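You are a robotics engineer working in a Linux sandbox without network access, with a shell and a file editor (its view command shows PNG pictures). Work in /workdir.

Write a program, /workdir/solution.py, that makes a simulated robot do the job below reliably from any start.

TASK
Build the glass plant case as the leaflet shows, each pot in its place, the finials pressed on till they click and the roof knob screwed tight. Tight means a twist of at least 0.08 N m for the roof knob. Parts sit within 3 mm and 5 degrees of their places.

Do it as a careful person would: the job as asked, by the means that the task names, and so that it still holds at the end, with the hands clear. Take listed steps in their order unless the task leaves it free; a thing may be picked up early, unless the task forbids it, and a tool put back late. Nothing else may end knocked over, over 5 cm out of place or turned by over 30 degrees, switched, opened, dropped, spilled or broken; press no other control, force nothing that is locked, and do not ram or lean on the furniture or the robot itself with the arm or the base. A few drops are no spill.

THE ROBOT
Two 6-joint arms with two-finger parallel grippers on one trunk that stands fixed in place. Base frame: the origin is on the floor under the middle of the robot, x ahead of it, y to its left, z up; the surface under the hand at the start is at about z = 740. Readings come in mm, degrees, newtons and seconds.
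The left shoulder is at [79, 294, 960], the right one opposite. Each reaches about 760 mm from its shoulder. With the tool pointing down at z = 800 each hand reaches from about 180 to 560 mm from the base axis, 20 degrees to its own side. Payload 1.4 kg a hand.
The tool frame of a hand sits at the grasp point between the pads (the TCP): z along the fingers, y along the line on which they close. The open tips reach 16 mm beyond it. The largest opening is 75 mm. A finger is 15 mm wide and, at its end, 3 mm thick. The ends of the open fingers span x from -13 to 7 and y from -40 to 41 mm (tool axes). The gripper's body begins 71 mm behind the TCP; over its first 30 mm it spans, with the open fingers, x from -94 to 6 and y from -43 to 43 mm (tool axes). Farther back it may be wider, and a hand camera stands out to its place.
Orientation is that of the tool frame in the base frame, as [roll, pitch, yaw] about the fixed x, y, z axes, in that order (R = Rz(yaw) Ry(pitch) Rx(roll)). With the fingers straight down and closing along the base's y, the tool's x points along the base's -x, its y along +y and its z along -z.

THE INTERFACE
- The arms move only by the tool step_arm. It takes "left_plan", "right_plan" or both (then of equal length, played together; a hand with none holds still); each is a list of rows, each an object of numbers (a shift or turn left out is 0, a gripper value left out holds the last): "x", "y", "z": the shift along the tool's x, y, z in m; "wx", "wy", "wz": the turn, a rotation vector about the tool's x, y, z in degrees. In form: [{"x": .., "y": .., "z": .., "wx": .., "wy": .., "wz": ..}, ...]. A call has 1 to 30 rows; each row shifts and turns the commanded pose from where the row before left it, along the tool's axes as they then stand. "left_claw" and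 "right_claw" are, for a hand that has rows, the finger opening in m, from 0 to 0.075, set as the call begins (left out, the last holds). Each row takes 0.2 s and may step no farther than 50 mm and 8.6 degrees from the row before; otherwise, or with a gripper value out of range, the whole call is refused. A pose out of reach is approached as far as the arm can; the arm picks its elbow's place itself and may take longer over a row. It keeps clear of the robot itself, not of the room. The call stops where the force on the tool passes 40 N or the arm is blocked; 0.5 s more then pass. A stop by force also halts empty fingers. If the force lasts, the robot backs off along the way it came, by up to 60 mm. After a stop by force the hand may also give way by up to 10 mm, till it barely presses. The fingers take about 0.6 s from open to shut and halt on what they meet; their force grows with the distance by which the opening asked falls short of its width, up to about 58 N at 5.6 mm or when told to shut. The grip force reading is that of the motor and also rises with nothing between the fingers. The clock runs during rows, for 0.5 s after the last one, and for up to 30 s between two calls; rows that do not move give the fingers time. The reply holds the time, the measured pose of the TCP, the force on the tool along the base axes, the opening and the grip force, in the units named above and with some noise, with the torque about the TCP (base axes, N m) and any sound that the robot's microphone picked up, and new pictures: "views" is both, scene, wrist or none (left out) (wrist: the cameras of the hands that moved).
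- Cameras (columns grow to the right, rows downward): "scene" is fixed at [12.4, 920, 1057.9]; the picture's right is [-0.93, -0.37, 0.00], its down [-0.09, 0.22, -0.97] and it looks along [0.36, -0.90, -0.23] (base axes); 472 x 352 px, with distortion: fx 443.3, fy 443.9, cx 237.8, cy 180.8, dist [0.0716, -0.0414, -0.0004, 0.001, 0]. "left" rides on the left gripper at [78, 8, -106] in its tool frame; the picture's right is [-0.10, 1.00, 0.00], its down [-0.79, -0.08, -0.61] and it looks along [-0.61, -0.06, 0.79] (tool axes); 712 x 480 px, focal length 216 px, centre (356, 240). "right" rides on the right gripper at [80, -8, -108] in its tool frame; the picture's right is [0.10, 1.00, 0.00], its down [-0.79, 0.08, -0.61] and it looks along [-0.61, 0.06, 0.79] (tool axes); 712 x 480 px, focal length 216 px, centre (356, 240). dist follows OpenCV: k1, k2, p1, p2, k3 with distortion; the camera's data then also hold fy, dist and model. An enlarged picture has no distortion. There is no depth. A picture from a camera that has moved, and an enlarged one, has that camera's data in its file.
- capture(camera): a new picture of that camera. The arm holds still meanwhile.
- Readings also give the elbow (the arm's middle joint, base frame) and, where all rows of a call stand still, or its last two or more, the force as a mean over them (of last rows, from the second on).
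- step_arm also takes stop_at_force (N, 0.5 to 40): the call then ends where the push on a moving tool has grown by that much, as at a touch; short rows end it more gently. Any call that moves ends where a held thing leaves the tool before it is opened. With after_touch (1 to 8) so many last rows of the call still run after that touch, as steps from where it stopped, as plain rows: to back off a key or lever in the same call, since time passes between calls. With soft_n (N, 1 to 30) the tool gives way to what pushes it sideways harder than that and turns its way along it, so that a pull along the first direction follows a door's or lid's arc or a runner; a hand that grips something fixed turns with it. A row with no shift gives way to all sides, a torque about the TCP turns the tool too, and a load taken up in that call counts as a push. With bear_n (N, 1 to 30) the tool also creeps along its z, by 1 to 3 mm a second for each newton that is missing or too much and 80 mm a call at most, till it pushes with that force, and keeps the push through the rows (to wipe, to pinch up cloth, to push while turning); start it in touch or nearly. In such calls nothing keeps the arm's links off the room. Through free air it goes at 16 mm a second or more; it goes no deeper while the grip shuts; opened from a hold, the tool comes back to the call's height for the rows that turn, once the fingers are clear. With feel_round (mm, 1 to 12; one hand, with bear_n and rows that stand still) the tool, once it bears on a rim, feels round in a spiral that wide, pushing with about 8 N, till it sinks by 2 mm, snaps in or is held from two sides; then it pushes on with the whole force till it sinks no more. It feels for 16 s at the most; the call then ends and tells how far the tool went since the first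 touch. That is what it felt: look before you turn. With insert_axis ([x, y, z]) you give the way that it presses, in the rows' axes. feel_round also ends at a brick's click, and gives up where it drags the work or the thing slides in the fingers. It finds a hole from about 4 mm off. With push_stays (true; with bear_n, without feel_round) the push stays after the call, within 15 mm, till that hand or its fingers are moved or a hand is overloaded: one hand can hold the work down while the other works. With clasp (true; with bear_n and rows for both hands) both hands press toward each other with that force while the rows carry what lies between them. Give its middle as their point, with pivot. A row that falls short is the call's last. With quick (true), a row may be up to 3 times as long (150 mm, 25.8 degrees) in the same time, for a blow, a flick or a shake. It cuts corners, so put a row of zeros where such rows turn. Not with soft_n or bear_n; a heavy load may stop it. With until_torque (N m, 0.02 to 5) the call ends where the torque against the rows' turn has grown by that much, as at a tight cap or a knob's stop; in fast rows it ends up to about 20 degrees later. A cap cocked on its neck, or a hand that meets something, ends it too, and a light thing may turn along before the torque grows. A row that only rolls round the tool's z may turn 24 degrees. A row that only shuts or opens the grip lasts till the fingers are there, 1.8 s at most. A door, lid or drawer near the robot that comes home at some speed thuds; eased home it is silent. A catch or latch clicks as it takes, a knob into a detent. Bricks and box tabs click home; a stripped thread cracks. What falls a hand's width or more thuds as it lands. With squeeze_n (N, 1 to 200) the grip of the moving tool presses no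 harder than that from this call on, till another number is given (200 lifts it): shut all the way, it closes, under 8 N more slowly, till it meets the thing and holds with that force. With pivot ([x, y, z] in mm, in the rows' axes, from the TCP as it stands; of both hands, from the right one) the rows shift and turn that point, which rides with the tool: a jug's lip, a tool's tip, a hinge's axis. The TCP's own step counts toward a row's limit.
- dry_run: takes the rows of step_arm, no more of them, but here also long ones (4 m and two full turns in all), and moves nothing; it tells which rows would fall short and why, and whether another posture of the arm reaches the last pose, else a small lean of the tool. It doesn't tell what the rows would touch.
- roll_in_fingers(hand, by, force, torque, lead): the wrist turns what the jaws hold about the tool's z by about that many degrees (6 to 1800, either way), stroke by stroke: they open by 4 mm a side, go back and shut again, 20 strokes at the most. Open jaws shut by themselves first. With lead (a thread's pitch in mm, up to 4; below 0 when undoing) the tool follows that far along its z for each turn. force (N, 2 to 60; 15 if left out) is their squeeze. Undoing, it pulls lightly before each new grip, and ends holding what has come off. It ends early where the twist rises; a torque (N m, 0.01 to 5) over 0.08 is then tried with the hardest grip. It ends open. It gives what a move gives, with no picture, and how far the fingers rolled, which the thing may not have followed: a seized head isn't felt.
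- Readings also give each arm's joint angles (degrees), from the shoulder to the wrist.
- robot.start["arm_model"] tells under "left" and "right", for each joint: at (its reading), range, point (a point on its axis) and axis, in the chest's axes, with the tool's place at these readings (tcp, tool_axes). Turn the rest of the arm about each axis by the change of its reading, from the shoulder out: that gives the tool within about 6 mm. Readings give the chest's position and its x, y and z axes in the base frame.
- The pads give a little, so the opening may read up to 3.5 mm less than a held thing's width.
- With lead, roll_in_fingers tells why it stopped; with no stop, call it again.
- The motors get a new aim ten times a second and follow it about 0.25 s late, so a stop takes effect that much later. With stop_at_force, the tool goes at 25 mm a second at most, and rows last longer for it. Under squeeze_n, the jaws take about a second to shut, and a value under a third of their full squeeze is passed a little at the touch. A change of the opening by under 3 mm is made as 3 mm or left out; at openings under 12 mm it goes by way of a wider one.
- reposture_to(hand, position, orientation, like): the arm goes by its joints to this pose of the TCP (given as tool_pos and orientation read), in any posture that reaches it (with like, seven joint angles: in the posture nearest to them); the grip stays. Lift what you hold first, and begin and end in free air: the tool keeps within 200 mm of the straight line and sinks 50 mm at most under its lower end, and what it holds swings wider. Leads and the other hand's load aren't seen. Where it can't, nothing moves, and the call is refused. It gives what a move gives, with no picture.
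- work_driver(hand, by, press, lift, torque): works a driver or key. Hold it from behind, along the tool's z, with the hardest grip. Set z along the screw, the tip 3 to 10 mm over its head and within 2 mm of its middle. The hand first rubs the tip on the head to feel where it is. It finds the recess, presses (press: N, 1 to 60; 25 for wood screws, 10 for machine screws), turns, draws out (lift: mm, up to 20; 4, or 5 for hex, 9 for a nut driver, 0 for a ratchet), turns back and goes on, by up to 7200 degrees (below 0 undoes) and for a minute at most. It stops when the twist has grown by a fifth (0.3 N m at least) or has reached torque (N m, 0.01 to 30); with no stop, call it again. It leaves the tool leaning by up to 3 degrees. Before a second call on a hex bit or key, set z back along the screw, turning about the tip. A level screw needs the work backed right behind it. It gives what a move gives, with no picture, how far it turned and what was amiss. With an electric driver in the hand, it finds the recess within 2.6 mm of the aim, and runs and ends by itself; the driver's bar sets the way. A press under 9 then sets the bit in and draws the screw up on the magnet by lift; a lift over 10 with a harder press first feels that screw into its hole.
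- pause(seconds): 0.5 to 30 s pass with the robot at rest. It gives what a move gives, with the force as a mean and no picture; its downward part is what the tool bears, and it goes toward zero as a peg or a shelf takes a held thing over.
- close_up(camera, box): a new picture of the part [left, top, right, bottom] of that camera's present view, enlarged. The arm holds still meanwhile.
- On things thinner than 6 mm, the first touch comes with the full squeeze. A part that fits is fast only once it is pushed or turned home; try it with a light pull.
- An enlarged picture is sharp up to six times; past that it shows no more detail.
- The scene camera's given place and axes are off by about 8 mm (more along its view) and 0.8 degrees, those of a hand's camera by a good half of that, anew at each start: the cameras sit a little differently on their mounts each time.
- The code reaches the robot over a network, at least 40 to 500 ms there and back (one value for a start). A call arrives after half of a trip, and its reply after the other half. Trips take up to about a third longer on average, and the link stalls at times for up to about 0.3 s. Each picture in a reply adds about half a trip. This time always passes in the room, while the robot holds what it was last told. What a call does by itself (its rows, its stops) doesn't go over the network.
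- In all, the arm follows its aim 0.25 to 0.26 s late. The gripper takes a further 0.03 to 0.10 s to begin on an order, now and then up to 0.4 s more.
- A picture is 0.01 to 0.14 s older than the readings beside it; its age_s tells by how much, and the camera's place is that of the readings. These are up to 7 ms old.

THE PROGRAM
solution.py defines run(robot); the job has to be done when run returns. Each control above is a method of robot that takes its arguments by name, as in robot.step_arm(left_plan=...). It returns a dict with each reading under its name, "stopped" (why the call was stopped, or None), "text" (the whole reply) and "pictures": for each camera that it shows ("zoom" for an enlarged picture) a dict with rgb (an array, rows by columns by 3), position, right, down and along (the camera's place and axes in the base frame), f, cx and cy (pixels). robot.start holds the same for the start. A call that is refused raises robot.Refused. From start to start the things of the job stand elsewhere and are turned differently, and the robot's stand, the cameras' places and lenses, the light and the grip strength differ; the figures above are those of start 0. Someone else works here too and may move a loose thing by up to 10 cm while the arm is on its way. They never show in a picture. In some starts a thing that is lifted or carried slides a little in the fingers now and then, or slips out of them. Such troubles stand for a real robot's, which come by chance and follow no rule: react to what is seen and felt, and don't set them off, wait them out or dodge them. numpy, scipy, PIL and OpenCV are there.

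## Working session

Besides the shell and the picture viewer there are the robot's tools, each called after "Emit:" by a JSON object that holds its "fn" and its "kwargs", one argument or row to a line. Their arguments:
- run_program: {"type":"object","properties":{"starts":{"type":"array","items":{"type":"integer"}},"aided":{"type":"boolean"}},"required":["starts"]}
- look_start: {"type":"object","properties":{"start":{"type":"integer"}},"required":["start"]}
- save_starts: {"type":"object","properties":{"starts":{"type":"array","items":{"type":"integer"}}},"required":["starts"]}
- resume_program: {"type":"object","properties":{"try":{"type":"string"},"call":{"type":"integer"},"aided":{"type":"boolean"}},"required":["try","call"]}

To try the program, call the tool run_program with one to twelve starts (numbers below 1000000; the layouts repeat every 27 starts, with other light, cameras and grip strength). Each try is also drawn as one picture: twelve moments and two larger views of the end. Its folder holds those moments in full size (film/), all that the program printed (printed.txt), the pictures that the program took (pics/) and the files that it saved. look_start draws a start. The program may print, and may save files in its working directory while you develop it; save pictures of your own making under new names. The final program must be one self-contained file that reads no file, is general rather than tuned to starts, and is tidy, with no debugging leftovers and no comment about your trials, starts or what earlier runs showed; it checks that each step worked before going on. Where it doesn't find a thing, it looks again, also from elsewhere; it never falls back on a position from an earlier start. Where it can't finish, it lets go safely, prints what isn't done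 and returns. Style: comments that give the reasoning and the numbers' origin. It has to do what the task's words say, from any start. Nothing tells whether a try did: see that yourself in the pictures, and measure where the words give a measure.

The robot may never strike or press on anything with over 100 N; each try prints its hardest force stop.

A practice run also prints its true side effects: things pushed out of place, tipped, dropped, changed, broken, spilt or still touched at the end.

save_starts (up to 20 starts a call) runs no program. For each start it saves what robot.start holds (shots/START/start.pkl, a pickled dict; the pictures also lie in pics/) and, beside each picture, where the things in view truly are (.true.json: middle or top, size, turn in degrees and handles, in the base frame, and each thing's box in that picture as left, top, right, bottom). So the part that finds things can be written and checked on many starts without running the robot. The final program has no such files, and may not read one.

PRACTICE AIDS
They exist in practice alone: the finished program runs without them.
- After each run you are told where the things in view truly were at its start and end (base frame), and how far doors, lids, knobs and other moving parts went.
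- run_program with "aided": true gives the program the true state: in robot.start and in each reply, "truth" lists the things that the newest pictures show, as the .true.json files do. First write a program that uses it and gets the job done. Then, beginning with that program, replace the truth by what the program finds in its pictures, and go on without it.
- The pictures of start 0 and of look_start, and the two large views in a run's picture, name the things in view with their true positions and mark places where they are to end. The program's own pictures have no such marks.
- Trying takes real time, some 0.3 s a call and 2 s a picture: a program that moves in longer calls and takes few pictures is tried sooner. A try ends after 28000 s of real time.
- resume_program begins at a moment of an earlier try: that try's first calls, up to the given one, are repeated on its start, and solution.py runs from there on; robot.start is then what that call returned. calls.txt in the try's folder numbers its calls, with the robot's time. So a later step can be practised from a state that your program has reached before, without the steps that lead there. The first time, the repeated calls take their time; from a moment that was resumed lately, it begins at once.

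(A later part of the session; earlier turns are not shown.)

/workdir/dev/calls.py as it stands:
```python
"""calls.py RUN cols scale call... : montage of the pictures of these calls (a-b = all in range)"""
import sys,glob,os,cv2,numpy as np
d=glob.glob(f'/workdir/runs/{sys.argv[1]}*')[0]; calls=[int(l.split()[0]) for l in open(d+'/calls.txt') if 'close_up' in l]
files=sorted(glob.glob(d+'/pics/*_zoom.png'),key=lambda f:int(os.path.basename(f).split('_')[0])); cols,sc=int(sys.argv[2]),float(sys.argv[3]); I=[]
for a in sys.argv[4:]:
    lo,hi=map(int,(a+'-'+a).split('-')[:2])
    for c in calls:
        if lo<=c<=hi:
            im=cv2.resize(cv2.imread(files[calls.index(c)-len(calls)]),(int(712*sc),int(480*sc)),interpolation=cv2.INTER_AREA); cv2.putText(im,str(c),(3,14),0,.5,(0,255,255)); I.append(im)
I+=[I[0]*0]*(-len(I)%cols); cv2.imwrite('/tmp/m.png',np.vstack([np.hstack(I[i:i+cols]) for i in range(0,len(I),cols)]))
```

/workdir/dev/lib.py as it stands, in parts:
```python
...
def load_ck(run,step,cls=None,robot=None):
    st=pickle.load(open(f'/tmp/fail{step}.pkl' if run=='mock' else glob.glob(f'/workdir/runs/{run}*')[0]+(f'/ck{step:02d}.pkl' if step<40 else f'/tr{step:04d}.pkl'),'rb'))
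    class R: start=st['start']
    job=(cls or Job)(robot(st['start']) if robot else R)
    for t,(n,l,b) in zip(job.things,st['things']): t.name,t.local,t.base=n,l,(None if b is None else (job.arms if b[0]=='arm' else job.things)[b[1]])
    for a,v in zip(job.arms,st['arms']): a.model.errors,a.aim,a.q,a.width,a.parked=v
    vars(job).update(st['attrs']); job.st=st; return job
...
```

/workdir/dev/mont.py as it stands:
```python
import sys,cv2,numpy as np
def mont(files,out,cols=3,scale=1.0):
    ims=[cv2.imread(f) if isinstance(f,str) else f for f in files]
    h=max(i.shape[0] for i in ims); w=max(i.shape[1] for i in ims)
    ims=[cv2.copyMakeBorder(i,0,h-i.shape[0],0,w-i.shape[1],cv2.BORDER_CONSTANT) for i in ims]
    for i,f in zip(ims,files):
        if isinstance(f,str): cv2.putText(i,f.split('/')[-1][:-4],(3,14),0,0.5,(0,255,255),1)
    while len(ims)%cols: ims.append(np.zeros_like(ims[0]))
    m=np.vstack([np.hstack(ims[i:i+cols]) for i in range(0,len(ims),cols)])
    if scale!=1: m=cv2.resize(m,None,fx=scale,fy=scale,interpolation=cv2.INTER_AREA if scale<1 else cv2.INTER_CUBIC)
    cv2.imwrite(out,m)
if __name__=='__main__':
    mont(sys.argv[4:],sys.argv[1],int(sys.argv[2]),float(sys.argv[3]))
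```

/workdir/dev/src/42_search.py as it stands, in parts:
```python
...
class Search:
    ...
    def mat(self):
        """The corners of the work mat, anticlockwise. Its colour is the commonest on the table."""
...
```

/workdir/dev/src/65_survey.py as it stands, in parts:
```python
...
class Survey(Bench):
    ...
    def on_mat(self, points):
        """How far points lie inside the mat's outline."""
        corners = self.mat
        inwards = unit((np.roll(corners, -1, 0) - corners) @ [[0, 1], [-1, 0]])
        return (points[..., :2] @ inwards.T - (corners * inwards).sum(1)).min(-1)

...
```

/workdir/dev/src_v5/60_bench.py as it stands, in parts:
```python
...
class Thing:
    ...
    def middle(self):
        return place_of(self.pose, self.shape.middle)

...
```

Emit:
{"fn": "resume_program", "kwargs": {
  "try": "047_start29",
  "call": 180
}}

```text
start 29: the program ran to its end; ended at 317 s after 3 calls; force stops 0; side effects: case post0 is still touched; picture: runs/048_start29/film.png
truly, at the start (base frame, mm): case plinth middle [437.0, 200.0, 752.0], turned -90.0 degrees; pot grid middle [346.0, 400.0, 758.0], turned -54.0 degrees; orange thumb pot middle [488.0, 594.0, 773.0], turned -161.0 degrees; blue thumb pot middle [360.0, 608.0, 773.0], turned -65.0 degrees; yellow thumb pot middle [306.0, 146.0, 773.0], turned -19.0 degrees; white thumb pot middle [347.0, 537.0, 773.0], turned 36.0 degrees; corner post middle [559.0, -174.0, 819.0], turned -97.0 degrees; corner post middle [605.0, -180.0, 819.0], turned -97.0 degrees; corner post middle [651.0, -186.0, 819.0], turned -97.0 degrees; corner post middle [696.0, -192.0, 819.0], turned -97.0 degrees; short pane middle [510.0, 401.0, 799.0], turned -75.0 degrees; short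 pane middle [544.0, 410.0, 799.0], turned -75.0 degrees; long pane middle [579.0, 419.0, 799.0], turned -75.0 degrees; long pane middle [614.0, 429.0, 799.0], turned -75.0 degrees; top frame middle [373.0, -6.0, 745.0], turned -179.0 degrees; glazed roof middle [561.0, -19.0, 775.0], turned -116.0 degrees
truly, at the end (base frame, mm): case plinth middle [437.0, 200.0, 752.0], turned -90.0 degrees; pot grid middle [438.0, 201.0, 764.0], turned -90.0 degrees; orange thumb pot middle [460.0, 237.0, 779.0], turned -161.0 degrees; blue thumb pot middle [460.0, 164.0, 779.0], turned 179.0 degrees; yellow thumb pot middle [417.0, 237.0, 779.0], turned 43.0 degrees; white thumb pot middle [416.0, 165.0, 779.0], turned 126.0 degrees; corner post middle [559.0, -173.0, 819.0], turned -98.0 degrees; corner post middle [605.0, -180.0, 819.0], turned -97.0 degrees; corner post middle [651.0, -186.0, 819.0], turned -97.0 degrees; corner post middle [696.0, -192.0, 819.0], turned -97.0 degrees; short pane middle [510.0, 401.0, 799.0], turned -75.0 degrees; short pane middle [544.0, 410.0, 799.0], turned -75.0 degrees; long pane middle [579.0, 419.0, 799.0], turned -75.0 degrees; long pane middle [614.0, 429.0, 799.0], turned -75.0 degrees; top frame middle [373.0, -6.0, 745.0], turned -179.0 degrees; glazed roof middle [561.0, -19.0, 775.0], turned -116.0 degrees
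reached step 8 calls 174 real 166 cpu 1
```

```bash
cd /workdir; tail -1 runs/048_start29/trace.txt; cd dev; python3 mont.py /tmp/m.png 3 0.6 $(ls ../runs/048_start29/pics/*zoom.png | tail -3)
```

```text
[171 164s] pose [ 559.84 -171.13  886.67] F [-1.1  0.6 -1.2] w 14.9
```

View /tmp/m.png

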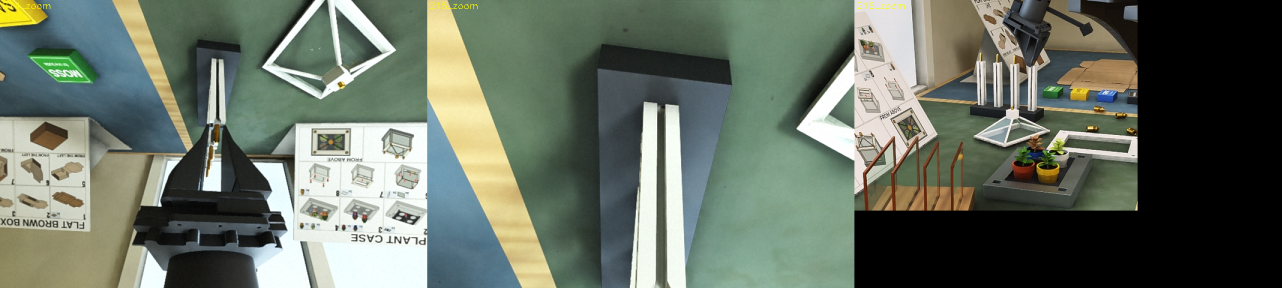

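```bash
cd /workdir/dev; awk -F'[][ ]' '$2>=641 && $2<=658' ../runs/047_start49/trace.txt | cut -c1-130; python3 calls.py 047_start49 4 0.45 641-659; ./py -c "
from lib import *
j=load_ck('047_start49',21); print(j.mat[:,0].min(),j.on_mat(np.array([296,-203,0.])),[(t.name,t.middle.round()) for t in j.things if not t.base and norm(t.middle[:2]-(296,-203))<250])"
```

```text
[641 783s]   look [ 677. -217.  747.]
[641 783s]     judge finial 0.76 [ 662.43 -211.14  746.38] [0.33 0.33 0.33]
[643 786s]    fit#94 finial sh 0.88 n 72 su 1.0 d [-2.02 -0.7   0.13 -0.03  0.05 -0.34] sd [0.27 0.07 0.52 0.29 0.27 0.38]
[649 793s]    fit#95 finial(held) sh 0.33 n 13 su 1.5 d [-0.22 -0.74 -1.58 -0.45  0.08 -0.02] sd [0.49 0.13 1.03 0.6  1.47 0.58]
[649 794s]    fit#96 finial(held) sh 0.11 n 3 su 3.5 d [ -0.93   2.3   -3.97 -13.36   0.4    1.1 ] sd [0.67 0.28 3.14 1.12 2.07 1.
[649 794s]    fit#97 finial(held) sh 0.50 n 15 su 2.1 d [ -0.85   5.31  -4.64 -15.12   0.38   4.28] sd [0.52 0.15 2.79 1.13 1.19 4
[649 794s]   TROUBLE the finial is not where it was expected
[652 797s]   lowered h -0.6 lag 6.3 F [ -0.8 -10.3  28.7]
[654 798s]   ! step_arm stopped in row 2 (right hand): the force on the tool passed its limit at 40 N (the readings are from after
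[654 798s]  leg finial left from [ 296. -179.  757.] lean 50 to [319.  47. 907.] lean 40 plinth
[657 804s]   look [ 296. -188.  747.]
[657 804s]     judge finial 0.68 [ 297.58 -203.38  747.86] [0.33 0.33 0.33]
[657 804s]     judge finial 0.69 [ 297.59 -203.31  747.94] [0.33 0.33 0.33]
[657 804s]     judge finial 0.33 [ 299.37 -182.06  747.8 ] [0.33 0.33 0.33]
[657 805s]     judge finial 0.51 [ 298.11 -189.96  742.86] [0.33 0.33 0.33]
220.0 73.47917552019356 [('post stand', array([ 503., -313.,  751.])), ('knob', array([ 448., -219.,  755.]))]
```

View /tmp/m.png

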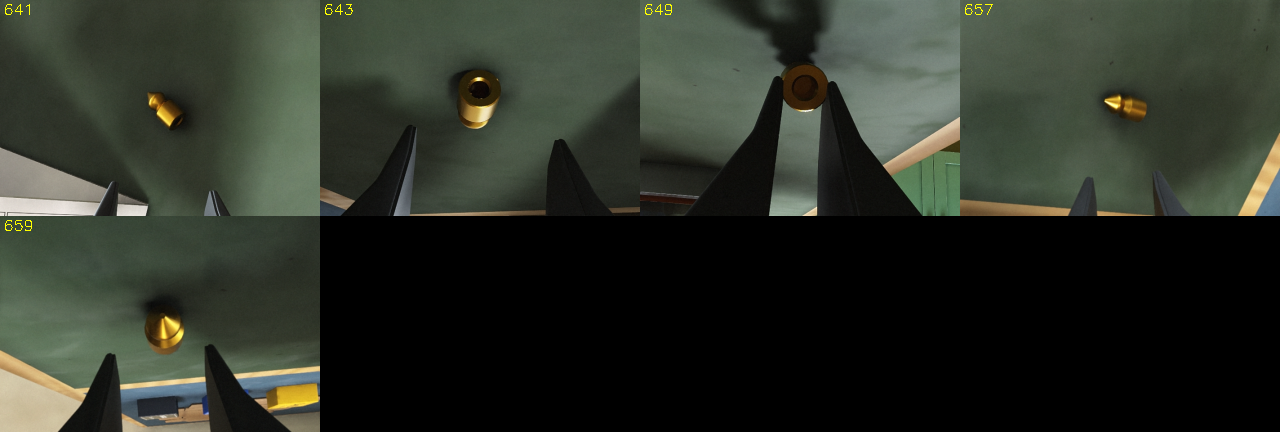

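```bash
cd /workdir/dev; wc -l src/*.py; cat src/75_hands.py
```

```text
    13 src/00_head.py
   251 src/10_geom.py
   128 src/20_kin.py
   192 src/30_parts.py
   114 src/35_kinds.py
   213 src/40_vision.py
   125 src/42_search.py
    49 src/45_calib.py
   141 src/50_arm.py
   196 src/60_bench.py
   235 src/65_survey.py
   319 src/70_plan.py
   275 src/75_hands.py
   288 src/80_job.py
  2539 total


# ---------------------------------------------------------------------------------------------
# Taking and setting down. The last millimetres always go by what the hand's own camera sees of
# the part and of its seat, so that the arm's remaining errors cancel.
# ---------------------------------------------------------------------------------------------

class Hands(Planner):
    def see(self, things, views, doubt, pose=None):
        """Fits things that are fixed to one another; unless that is clear, also with more doubt."""
        shape, blockers = as_one(things), self.blockers(things)
        views = [view.behind(blockers) for view in views]
        best, to_beat = None, 0.42 if things[0] is self.roof else 0.5  # its white ribs fade against the case
        for factor in (1, 3, 7):
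            fit = fit_pose(shape, things[0].pose if pose is None else pose, factor * doubt, views)
            if fit.good(to_beat):
                best, to_beat = fit.pose, fit.share + 0.06
                if fit.share > (0.65 if fit.surprise < 1.8 else 0.84):
                    break
        if best is None:
            raise Trouble("the %s is not where it was expected" % things[0].name)
        return best

    def can_show(self, view, thing):
        return len(visible_edges(thing.shape, thing.pose, view.behind(self.blockers([thing])))) > 45

    def look_again(self, thing, arm=None, like=None):
        """Looks from well above at a thing on the table. Says whether it had moved."""
        before = thing.pose
        view = self.look_at(thing.middle, thing.shape.radius + 55, self.family(thing), arm and [arm], like)
        merit, seen, _ = self.judge(thing, before, [view], 4)
        thing.put(NOWHERE)
        if merit < 0.75:  # a holder that is off by one hole would still fit quite well
            search = Search([view.behind(self.blockers())], 4, before[:2, 3], [thing.shape.radius + 110] * 2)
            rival = self.guesses(thing, search, thing.kind.stances, 4)[0]
            if rival[0] > merit + 0.08:
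                merit, seen, _ = rival
        if merit > 0.45:
            thing.lay(seen)
        elif not self.look_for([thing], before[:3, 3]):
            if not len(thing.kind.grips) or thing is self.plinth:
                thing.put(before)  # what it holds is still to be kept clear of
            raise Trouble("the %s was not found" % thing.name)
        # Of the poses that look alike, the one nearest to the old one is the true one.
        if lean_of(thing.pose) < 45:
            thing.put(min(thing.pose @ thing.kind.spins, key=lambda pose: gap(pose, before)[1]))
        return norm(place_of(before, thing.shape.middle) - thing.middle) > 8 or gap(before, thing.pose)[1] > 8

    def locate(self, thing, seats=()):
        """Finds a part that is not where it should be: in a hole near by, or on the table."""
        near = self.plinth.middle if thing.lost else thing.middle
        thing.put(NOWHERE)
        seats = [seat for seat in (*seats, *self.holes.get(thing.kind, ()))
                 if seat.base and self.is_free(seat) and norm(seat.pose[:2, 3] - near[:2]) < 150]
        pane = thing.kind in self.grooves  # lying flat it is too wide for the fingers
        self.eyes = []
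        for seat in sorted(seats, key=lambda seat: norm(seat.pose[:2, 3] - near[:2])) * (3 if pane else 1):
            view = self.look_at(place_of(seat.pose, thing.shape.middle), thing.shape.radius + 30)
            merit, seen, _ = self.judge(thing, seat.pose, [view], 2)
            if merit > 0.6 and gap(seen, seat.pose)[0] < (15 if pane else 8):  # a pane leans in its slot
                self.eyes = []
                return thing.put(seat.pose, seat.base)
            self.eyes.append(view.eye)
        if pane or not self.look_for([thing], near):
            raise Trouble("the %s was not found" % thing.name)

    def withdraw(self, arm, distance, opening, wait=3):
        """Opens the fingers and draws them back along themselves, as far as the arm can."""
        arm.held_width = 0.0
        tools = arm.pose @ shift(z=-np.linspace(0, distance, 8))
        reached = np.logical_and.accumulate(arm.kin.slack(arm.joints_for(tools)) > -8)
        arm.slide(tools[max(reached.sum() - 1, 0)], stride=20, wait=wait, opening=max(opening, 13))

    def grasp(self, thing, leg):
        """Closes the fingers on a thing. Gives its pose in the tool frame."""
        arm, kind = leg.arm, thing.kind
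        self.travel(arm, thing.pose @ leg.grip @ shift(z=-kind.back), opening=leg.opening)
        view = arm.view(thing.middle, thing.shape.radius + 25)
        doubt = table_doubt(thing.pose, view, 1.5)
        if thing.base:  # it may lean in its hole, a pane in its slot by 4 degrees
            doubt = np.hstack([doubt, np.diag([0, 0, 0, 2.5 if thing.base is self.rack else 0.6, 0.6, 0])])
        # Where little of it can show from here, the look from above has to do.
        tool = (self.see([thing], [view], doubt) if self.can_show(view, thing) else thing.pose) @ leg.grip
        if gap(tool, thing.pose @ leg.grip)[0] > 12:
            raise Trouble("the %s has moved" % thing.name)
        try:
            # The joints follow unevenly, so all but a slight correction is made on its own.
            clear = tool @ shift(z=-kind.back)
            off, turned = gap(clear, arm.pose)
            if off + 2 * turned > 5:
                arm.slide(clear)
                arm.settle(clear, within=2)
            free = arm.force
            if (arm.slide(clear @ shift(z=8), tool, stride=20) or gap(tool, arm.pose)[0] > 9
                    or norm(arm.force - free) > 18):
                raise Trouble("the fingers could not get round the %s" % thing.name)
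            arm.settle(tool, within=1.2)
            missed = to_vector(inverse(tool) @ arm.pose)
            arm.set_fingers(0)
            if not max(kind.width - 4.5, 1) < arm.width < leg.opening - 8 or norm(missed[:3]) > 4:
                raise Trouble("the fingers did not close well on the %s" % thing.name)
        except Trouble:
            self.withdraw(arm, kind.back, leg.opening)
            raise
        arm.held_width = arm.width
        # The pads centre it and square it up; along them it stays as it was.
        return inverse(leg.grip @ from_vector(missed * [1, 0, 1, 0, 1, 0]))

    def take(self, thing, leg):
        """Lifts a part. Fingers that come askew turn a slender one to lie along them, and it is left so."""
        local = self.grasp(thing, leg)
        if thing.kind.askew[leg.choice[2]] and thing.kind in (FINIAL, POST):
            self.let_go(leg.arm, thing)
        else:
            within = [] if thing.base else self.in_the_way(thing, thing.pose, 0)
            rise = max([LIFT] + [2 * (other.middle[2] - TABLE) + 5 for other in within])
            thing.local, thing.base = local, leg.arm
            leg.arm.slide(raised(leg.arm.aimed, rise + 3), stride=12)

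    @staticmethod
    def feet(thing):
        """The corners of a part's foot, in its own frame."""
        x, y, _ = thing.shape.filling.max(0)
        return np.array([(a * x, b * y, 0) for a, b in CORNERS])

    def see_both(self, arm, thing, seat):
        """Looks at the held part and its seat, whole and close up. Gives the seat's pose."""
        feet = self.feet(thing)
        views = [arm.view(thing.middle, max(thing.shape.radius + 20, 100 if seat.base else 0))]
        if seat.base:
            spots = apply(thing.pose, feet if thing.shape.radius > 76 else [(0, 0, 0)])
            spots = spots[::2] if feet[0, 1] < 5 else spots
            views += [arm.view(spot, 38) for spot in spots if len(spots) < 2 or views[0].shows(spot[None] + 0.0)]
        doubt = doubt_about(thing.pose, arm.pose, [1.2, 0.4, 1.2, 0.6, 1.5, 0.6])
        try:
            thing.put(self.see([thing], views, doubt), arm)
        except Trouble:
            if seat.base:
                raise
        if not seat.base:
            return seat.pose  # on the table it is set down by touch
        guides = [other for other in self.family(seat.base) if other.kind in seat.guides] or [seat.base]
        known = guides[0].pose
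        try:
            off = self.see(guides, views, table_doubt(known, views[0], 1.0)) @ inverse(known)
        except Trouble:
            if any(self.can_show(views[0], guide) for guide in guides):
                raise
            return seat.pose  # a hand that stands up a fallen post hides its socket
        if seat is self.seats[KNOB]:  # the roof has a little play on the frame
            views = [view.behind(self.blockers([self.roof])) for view in views]
            play = np.diag([1.2, 1.2, 0.3, 0.1, 0.1, 0.5])
            off = fit_pose(ROOF.shape, off @ self.roof.pose, play, views).pose @ inverse(self.roof.pose)
        return off @ seat.pose

    def hover(self, thing, leg):
        """Brings the part over its seat. Gives the pose at which it will be home, as seen from there."""
        arm, seat = leg.arm, leg.seat
        self.travel(arm, raised(seat.pose @ leg.spin, seat.entry + 12) @ inverse(thing.local))
        for _ in range(3):
            goal = self.see_both(arm, thing, seat) @ leg.spin
            above = raised(goal, seat.entry + 12)
            if norm(apply(above, self.feet(thing)) - apply(thing.pose, self.feet(thing)), axis=1).max() < 9:
                break
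            arm.slide(above @ inverse(thing.local))
        return goal

    @staticmethod
    def height(thing, goal):
        return thing.middle[2] - place_of(goal, thing.shape.middle)[2]

    def lower(self, arm, thing, goal, seat):
        """Lowers the part till it rests on something, and gives its height there. The arm is a
        spring of about 2 N per mm, so the way that it lags behind its command tells of a touch
        better than its force reading."""
        feet = apply(thing.local, self.feet(thing))
        tool = goal @ inverse(thing.local)
        arm.slide(raised(tool, seat.entry + 4))
        arm.settle(raised(tool, seat.entry + 4), feet, seat.aim)
        free, height, weight = min(arm.lag, 1), self.height(thing, goal), arm.force[2]
        while height > -4:
            # Short steps, so that being caught costs 25 N at most.
            step = np.clip(height + 6 - (arm.lag - free), 4, 9 if height > seat.entry - 32 else 13)
            stopped = arm.nudge(raised(tool, height), feet.mean(0), 0.4, step)
            before, height = height, self.height(thing, goal)
            slight = 2.5 if arm.force[2] - weight > 9 else 4.5 if before - height < 0.6 * step else 8
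            if stopped or arm.lag - free > slight:
                break
        return height

    def press_on(self, thing, leg):
        """Grips a part where it sits and pushes harder and harder, till the click or to about 30 N.
        The wrist gives way under the push, so the tool is steered back to its line at each step."""
        arm = leg.arm
        foot = self.grasp(thing, leg)[:3, 3]
        tool, free = arm.pose, min(arm.force[2], 3)
        arm.held_width, arm.clicked = 0.0, False
        for _ in range(14):
            if (arm.clicked or arm.force[2] - free > 28
                    or arm.nudge(raised(tool, arm.pose[2, 3] - tool[2, 3]), foot, 0.7, 4)):
                break
        self.let_go(arm, thing)

    def start_thread(self, arm, knob):
        """The knob sits on just the tip of its stud, and would fall at a touch, till it is turned."""
        axis = shift(*knob.pose[:3, 3])
        tools = axis @ turn(Z_AXIS, -np.arange(0, 200, 6)) @ inverse(axis) @ shift(*arm.sag) @ arm.aimed
        fine = np.logical_and.accumulate(self.turnable(arm, tools, knob))
        arm.follow(arm.joints_for(shift(*-arm.sag) @ tools[:max(fine.sum(), 1)]), 30, until_torque=0.3)

    def screw_on(self, knob):
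        """Turns the knob stroke by stroke till it binds. Squeezing with 35 N, the pads slip on it at
        about 0.5 N m, which spares the thread; 0.2 N m stands clear of the reading's noise and is
        well over the 0.08 N m that count as tight."""
        arm, tools = self.stroke(knob)
        local = self.grasp(knob, Leg(arm, inverse(knob.pose) @ tools[0], KNOB.openings[0], None))
        axis = shift(*place_of(arm.pose @ local, (0, 0, 18)))
        tools = axis @ turn(Z_AXIS, -6 * np.arange(len(tools))) @ inverse(axis) @ arm.aimed
        arm.held_width, friction, tight = 0.0, None, False
        for _ in range(600 // len(tools)):  # ten turns
            arm.set_fingers(0, squeeze_n=35)
            if arm.width < KNOB.width - 6:
                break
            if arm.follow(arm.joints_for(raised(tools, -2.5)), 45, until_torque=0.25):
                # A stop takes the strain off, so the twist is put on once more to be read at rest.
                arm.slide(axis @ turn(Z_AXIS, -9) @ inverse(axis) @ arm.pose, stride=12)
            friction = np.clip(arm.twist, 0, 0.15) if friction is None else friction
            tight = arm.twist - friction > 0.2
            if tight:
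                break
            arm.follow(arm.joints_for(tools[gap(tools, arm.pose)[1].argmin()::-1]), 45, 3, opening=35)
        self.let_go(arm, knob)
        if not tight:
            raise Trouble("the knob did not get tight")
        knob.put(raised(self.seats[KNOB].pose, -THREAD), self.plinth)

    def let_go(self, arm, thing):
        """Takes the strain off the arm first, or it would spring against the part."""
        arm.slide(raised(shift(*-0.7 * arm.sag) @ arm.pose, -1))
        self.withdraw(arm, thing.kind.back, max(arm.width, thing.kind.width) + (20 if thing.kind is KNOB else 9))

    def check_seated(self, arm, thing, goal):
        """Looks whether the part has stayed where it was let go."""
        view = arm.view(thing.middle, thing.shape.radius + 25)
        if not self.can_show(view, thing):
            return  # a pane may be hidden by a post; it was felt to be home
        doubt = np.hstack([table_doubt(goal, view, 1.0, 0.5), np.diag([0, 0, 0, 0.6, 0.6, 0])])
        seen = self.see([thing], [view], doubt, goal)
        off = place_of(seen, thing.shape.middle) - place_of(goal, thing.shape.middle)
        ray = unit(thing.middle - view.eye)
        off -= 0.6 * (off @ ray) * ray  # one picture tells the distance least well
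        if norm(off[:2]) > 2.8 or abs(off[2]) > 4 or lean_of(inverse(goal) @ seen) > 4:
            thing.put(seen, thing.base)
            raise Trouble("the %s does not sit in its place" % thing.name)

    def set_down(self, thing, leg):
        arm, seat = leg.arm, leg.seat
        # If the seen place does not take it, places round that are tried.
        for x, y in ((0, 0), (0, 0), (1.2, 0), (-1.2, 0), (0, 1.2), (0, -1.2)):
            goal = shift(x, y) @ self.hover(thing, leg)
            arm.clicked = False
            height = self.lower(arm, thing, goal, seat)
            if seat is self.seats[KNOB]:  # it drops so little that only a picture can tell
                height = self.height(thing, self.see_both(arm, thing, seat))
            if height < seat.home:
                break
            arm.slide(raised(goal, seat.entry + 12) @ inverse(thing.local), stride=15)
        else:
            raise Trouble("the %s does not go in" % thing.name)
        if seat is self.seats[KNOB]:
            self.start_thread(arm, thing)
        thing.put(seat.pose @ leg.spin, seat.base)
        self.let_go(arm, thing)
        if seat.base and seat not in (*self.pins, self.seats[KNOB]):  # those are yet to be made fast
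            self.check_seated(arm, thing, goal)
```

```bash
cd /workdir/dev; cat src/80_job.py
```

```text
# ---------------------------------------------------------------------------------------------
# The job, in the leaflet's order
# ---------------------------------------------------------------------------------------------

class Job(Hands):
    def __init__(self, robot):
        super().__init__(robot)
        self.leg = None  # the latest one
        self.waiting = []  # parts for which room is being made
        self.front = 1  # which of the plinth's long sides faces the robot

    @contextlib.contextmanager
    def optional(self):
        """For what only makes the job easier: trouble just ends it, unless a hand is left loaded."""
        try:
            yield
        except Trouble:
            if any(map(self.carried, self.arms)):
                raise

    def make_room(self, thing):
        """Sees to it that a hand can get at a part: puts its neighbours aside, or draws it in."""
        near = sorted((other for other in self.loose() if other not in self.waiting + [thing]),
                      key=lambda other: norm(other.middle - thing.middle))[:4]
        choices = [others for count in (0, 1, 2) for others in itertools.combinations(near, count)]
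        small = thing.shape.radius < 45 and not self.frame.base
        for rake, others in itertools.product((False, True) if small else (False,), choices):
            solids = self.solids([thing, *others] + [self.frame] * rake)
            if self.rake_way(thing, solids) if rake else self.takeable(thing, solids):
                break
        else:
            return
        kept_clear, waiting = self.kept_clear, self.waiting
        try:
            self.waiting = waiting + [thing]
            self.kept_clear = kept_clear + [block(235, 110, 0, 50, -105) @ shift(*-thing.pose[:2, 3], -TABLE)]
            for other in others:
                self.carry(other, None)
            if rake:
                self.rake(thing)
        finally:
            self.kept_clear, self.waiting = kept_clear, waiting

    def rake(self, thing):
        frame = self.frame
        self.look_again(thing)
        way = self.rake_way(thing, self.solids([thing, frame]))
        if way:
            self.carry(frame, way[0])
            near = way[1] @ inverse(way[0].pose) @ frame.pose
            self.drag(frame, frame, self.slide_leg(frame, frame, near, self.solids([thing, frame]))[1])
            thing.put(shift(*raked(thing, frame.pose) - thing.middle) @ thing.pose)
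            self.carry(frame, None)
            self.look_again(thing)

    def fetch(self, thing, seat, detour, failed):
        """Looks once more where a part is, and picks it up for its next leg."""
        if thing.lost:
            self.locate(thing)
        for _ in range(3):
            self.make_room(thing)
            leg = self.plan(thing, seat, detour, failed)
            like = leg.arm.joints_for(thing.pose @ leg.grip @ shift(z=-100))
            if not self.look_again(thing.base or thing, leg.arm, like):
                break
        self.leg = leg
        self.take(thing, leg)

    def recover(self, thing, troubles):
        """After trouble with a part: gets the hand into free air and finds out how things stand."""
        leg = self.leg
        if thing.base in self.arms and leg.arm.slipped:
            thing.put(thing.pose)
            self.withdraw(leg.arm, thing.kind.back, leg.opening, 1)
            self.locate(thing, [leg.seat])
        elif thing.base in self.arms:
            if leg.seat.base:
                depth = leg.seat.entry + 12 - self.height(thing, leg.seat.pose)
                if depth > 3 and norm(thing.pose[:2, 3] - leg.seat.pose[:2, 3]) < 20:
                    leg.arm.slide(raised(leg.arm.pose, depth), stride=15)
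                self.look_again(leg.seat.base)
        elif thing.base and troubles > 1:
            self.look_again(thing.base)
            self.locate(thing, [leg.seat] if leg else [])

    def carry(self, thing, seat):
        """Brings a part to its seat, by as many legs as it takes; with no seat, out of the way."""
        self.leg = self.leg if thing.base in self.arms else None
        legs, failed, upset = 0, [], False
        while legs < 9:
            try:
                if upset:
                    upset = False
                    self.recover(thing, len(failed))
                detour = DETOUR * (1 + legs)
                if thing.base in self.arms:
                    self.leg = self.plan(thing, seat, detour, failed, self.leg)
                else:
                    self.fetch(thing, seat, detour, failed)
                if thing.base in self.arms:
                    self.set_down(thing, self.leg)
                    if self.leg.seat is seat or not seat:
                        return
                legs += 1
            except Trouble:
                failed += [self.leg] * (3 if thing.lost else 1)  # two searches at most
                legs, upset = 0, True
                if len(failed) > 5:
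                    raise
        raise Trouble("the %s could not be brought to its place" % thing.name)

    def clear_way(self, thing, goal, stuck):
        """Puts aside what is in a thing's way. What cannot be moved is added to `stuck`."""
        for other in self.in_the_way(thing, goal):
            if other not in stuck:
                with self.optional():
                    self.plan(other, None)
                    self.carry(other, None)
                if other in self.in_the_way(thing, goal, 5):
                    stuck.append(other)
                    return False
        return True

    def drag(self, thing, handle, leg):
        """Slides a thing over the table to the leg's seat, by a handle that is part of it."""
        arm = leg.arm
        local = self.grasp(handle, leg) @ inverse(handle.pose) @ thing.pose
        try:
            tool = leg.seat.pose @ inverse(local)
            arm.slide(tool, stride=16)
            # The soft arm trails by up to 3 mm for each newton of friction, which is made up for.
            for _ in range(3):
                off = gap(tool, arm.pose)[0]
                if off < 5 or arm.nudge(tool, (0, 0, 0), min(0.9, 25 / off)):
                    break
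        finally:
            thing.lay(arm.pose @ local)
            arm.held_width = 0.0
            self.let_go(arm, handle)
        self.look_again(thing, arm)

    def reserve(self, site):
        """Keeps what is put aside from where the plinth and the rack will go."""
        self.kept_clear = self.swept(self.plinth, site) + self.swept(self.rack, self.rack_site())
        self.coming = block(104, 79, 0, 190)[None] @ inverse(site)

    def site_plinth(self):
        plinth, stuck = self.plinth, [self.rack, self.stand, self.easel]
        for _ in range(8):
            leg = self.best_site(stuck)
            if not leg:
                break
            self.reserve(leg.seat.pose)
            with self.optional():
                if self.clear_way(plinth, leg.seat.pose, stuck) and not self.look_again(plinth, leg.arm):
                    self.drag(plinth, plinth, leg)
        self.reserve(plinth.pose)
        self.front = 1 if plinth.pose[0, 1] > 0 else -1

    def site_rack(self):
        """Pulls the rack by its first pane as far as is needed, and takes it back by the last."""
        rack = self.rack
        for _ in range(4):
            site, panes = self.rack_site(), self.family(rack)[1:]
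            if gap(site, rack.pose)[0] < 1:
                return
            with self.optional():
                self.clear_way(rack, site, [self.plinth, self.stand, self.easel])
                if not self.look_again(rack):
                    pane = min(panes, key=lambda pane: pane.local[1, 3])
                    cost, leg = self.slide_leg(rack, pane, site, self.solids([rack, *panes]))
                    if np.isfinite(cost):
                        self.rack_home = rack.pose if self.rack_home is None else self.rack_home
                        self.drag(rack, pane, leg)

    def gather(self):
        """Moves the parts that the case would shut in, or that lie out of reach, while there is
        room and the frame is at hand."""
        for thing in (self.frame, self.knob, *self.finials, self.roof):
            with self.optional():
                if thing.lost:
                    self.locate(thing)
                later = np.concatenate([self.solids(self.loose() + self.posts + self.panes), self.coming])
                if not self.takeable(thing, later):
                    self.carry(thing, None)

    def plant(self, colour):
        """The leaflet shows the case with a long side to the front, which is the one nearer to the
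        robot: orange and blue stand at the back, orange and yellow on the left."""
        x, y = {"orange": (-36, 22), "blue": (36, 22), "yellow": (-36, -22), "white": (36, -22)}[colour]
        seat = Seat(shift(self.front * x, self.front * y, 6), self.plinth, 14, 1.0, 6)
        pot = next(pot for pot in self.pots if colour in pot.name)
        if not self.takeable(pot, self.solids(self.loose())):
            self.site_rack()
        self.carry(pot, seat)

    def fit_next(self, things, seats):
        """Takes the part that is easiest to get at to the hardest of the free seats."""
        loose = [thing for thing in things if thing.base is not self.plinth]
        thing = min(loose, key=lambda thing: min(norm(thing.middle - (*arm.kin.base, TABLE)) for arm in self.arms))
        seat = self.hardest(thing.kind, seats)
        self.carry(thing, seat)
        return thing, seat

    def fit_pane(self, pane):
        self.site_rack()
        self.carry(pane, self.hardest(pane.kind, self.grooves[pane.kind]))

    def fit_finial(self):
        """The leaning hand that brings a finial is too soft to press it home, so it is gripped
        anew from above."""
        finial, pin = self.fit_next(self.finials, self.pins)
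        failed = []
        while not self.leg.arm.clicked:
            if len(failed) > 3:
                raise Trouble("a finial did not click")
            self.leg = self.plan(finial, pin, np.inf, failed)
            failed.append(self.leg)
            try:
                self.press_on(finial, self.leg)
            except Trouble:
                self.look_again(self.plinth)
                self.locate(finial, [pin])
                if not finial.base:
                    self.carry(finial, pin)

    def fit_knob(self):
        seat = self.seats[KNOB]
        for last_chance in (False, False, True):
            if not self.knob.base:
                self.carry(self.knob, seat)
            try:
                return self.screw_on(self.knob)
            except Trouble:
                if last_chance:
                    raise
                self.look_again(self.plinth)
                self.locate(self.knob, [seat])

    def stand_down(self):
        """Puts down what a hand still holds, and takes both hands clear."""
        for arm in sorted(self.arms, key=lambda arm: arm.parked):
            held = self.carried(arm)
            with contextlib.suppress(Trouble):
                if held:
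                    self.carry(held, None)
            with contextlib.suppress(Trouble):
                if self.carried(arm):
                    self.abandon(arm, held)
                self.park(arm)

    def abandon(self, arm, thing):
        """Lowers a part that nothing will take till it rests on what is below, and leaves it there."""
        arm.slide(raised(arm.pose, TABLE - apply(thing.pose, thing.shape.hull)[:, 2].min() - 5), stop_at_force=8)
        thing.put(thing.pose)
        self.let_go(arm, thing)

    def steps(self):
        yield "finding the parts", self.survey
        yield "bringing the plinth within reach", self.site_plinth
        yield "the grid", functools.partial(self.carry, self.grid, self.seats[GRID])
        for colour in POT_COLOURS:
            yield "the %s pot" % colour, functools.partial(self.plant, colour)
        yield "the posts", self.gather
        for _ in range(4):
            yield "the posts", functools.partial(self.fit_next, self.posts, self.sockets)
        for pane in self.panes[::-1]:  # the nearest is the handle by which the rack is moved
            yield "the panes", functools.partial(self.fit_pane, pane)
        yield "the frame", self.gather
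        yield "the frame", functools.partial(self.carry, self.frame, self.seats[FRAME])
        for _ in range(4):
            yield "the finials", self.fit_finial
        yield "the roof", functools.partial(self.carry, self.roof, self.seats[ROOF])
        yield "the knob", self.fit_knob


def run(robot):
    job = Job(robot)
    steps = list(job.steps())
    try:
        while steps:
            steps[0][1]()
            del steps[0]
    except (Trouble, robot.Refused) as trouble:
        print("Stopped, because %s. Not done: %s." % (trouble, ", ".join(dict(steps))))
    job.stand_down()
```

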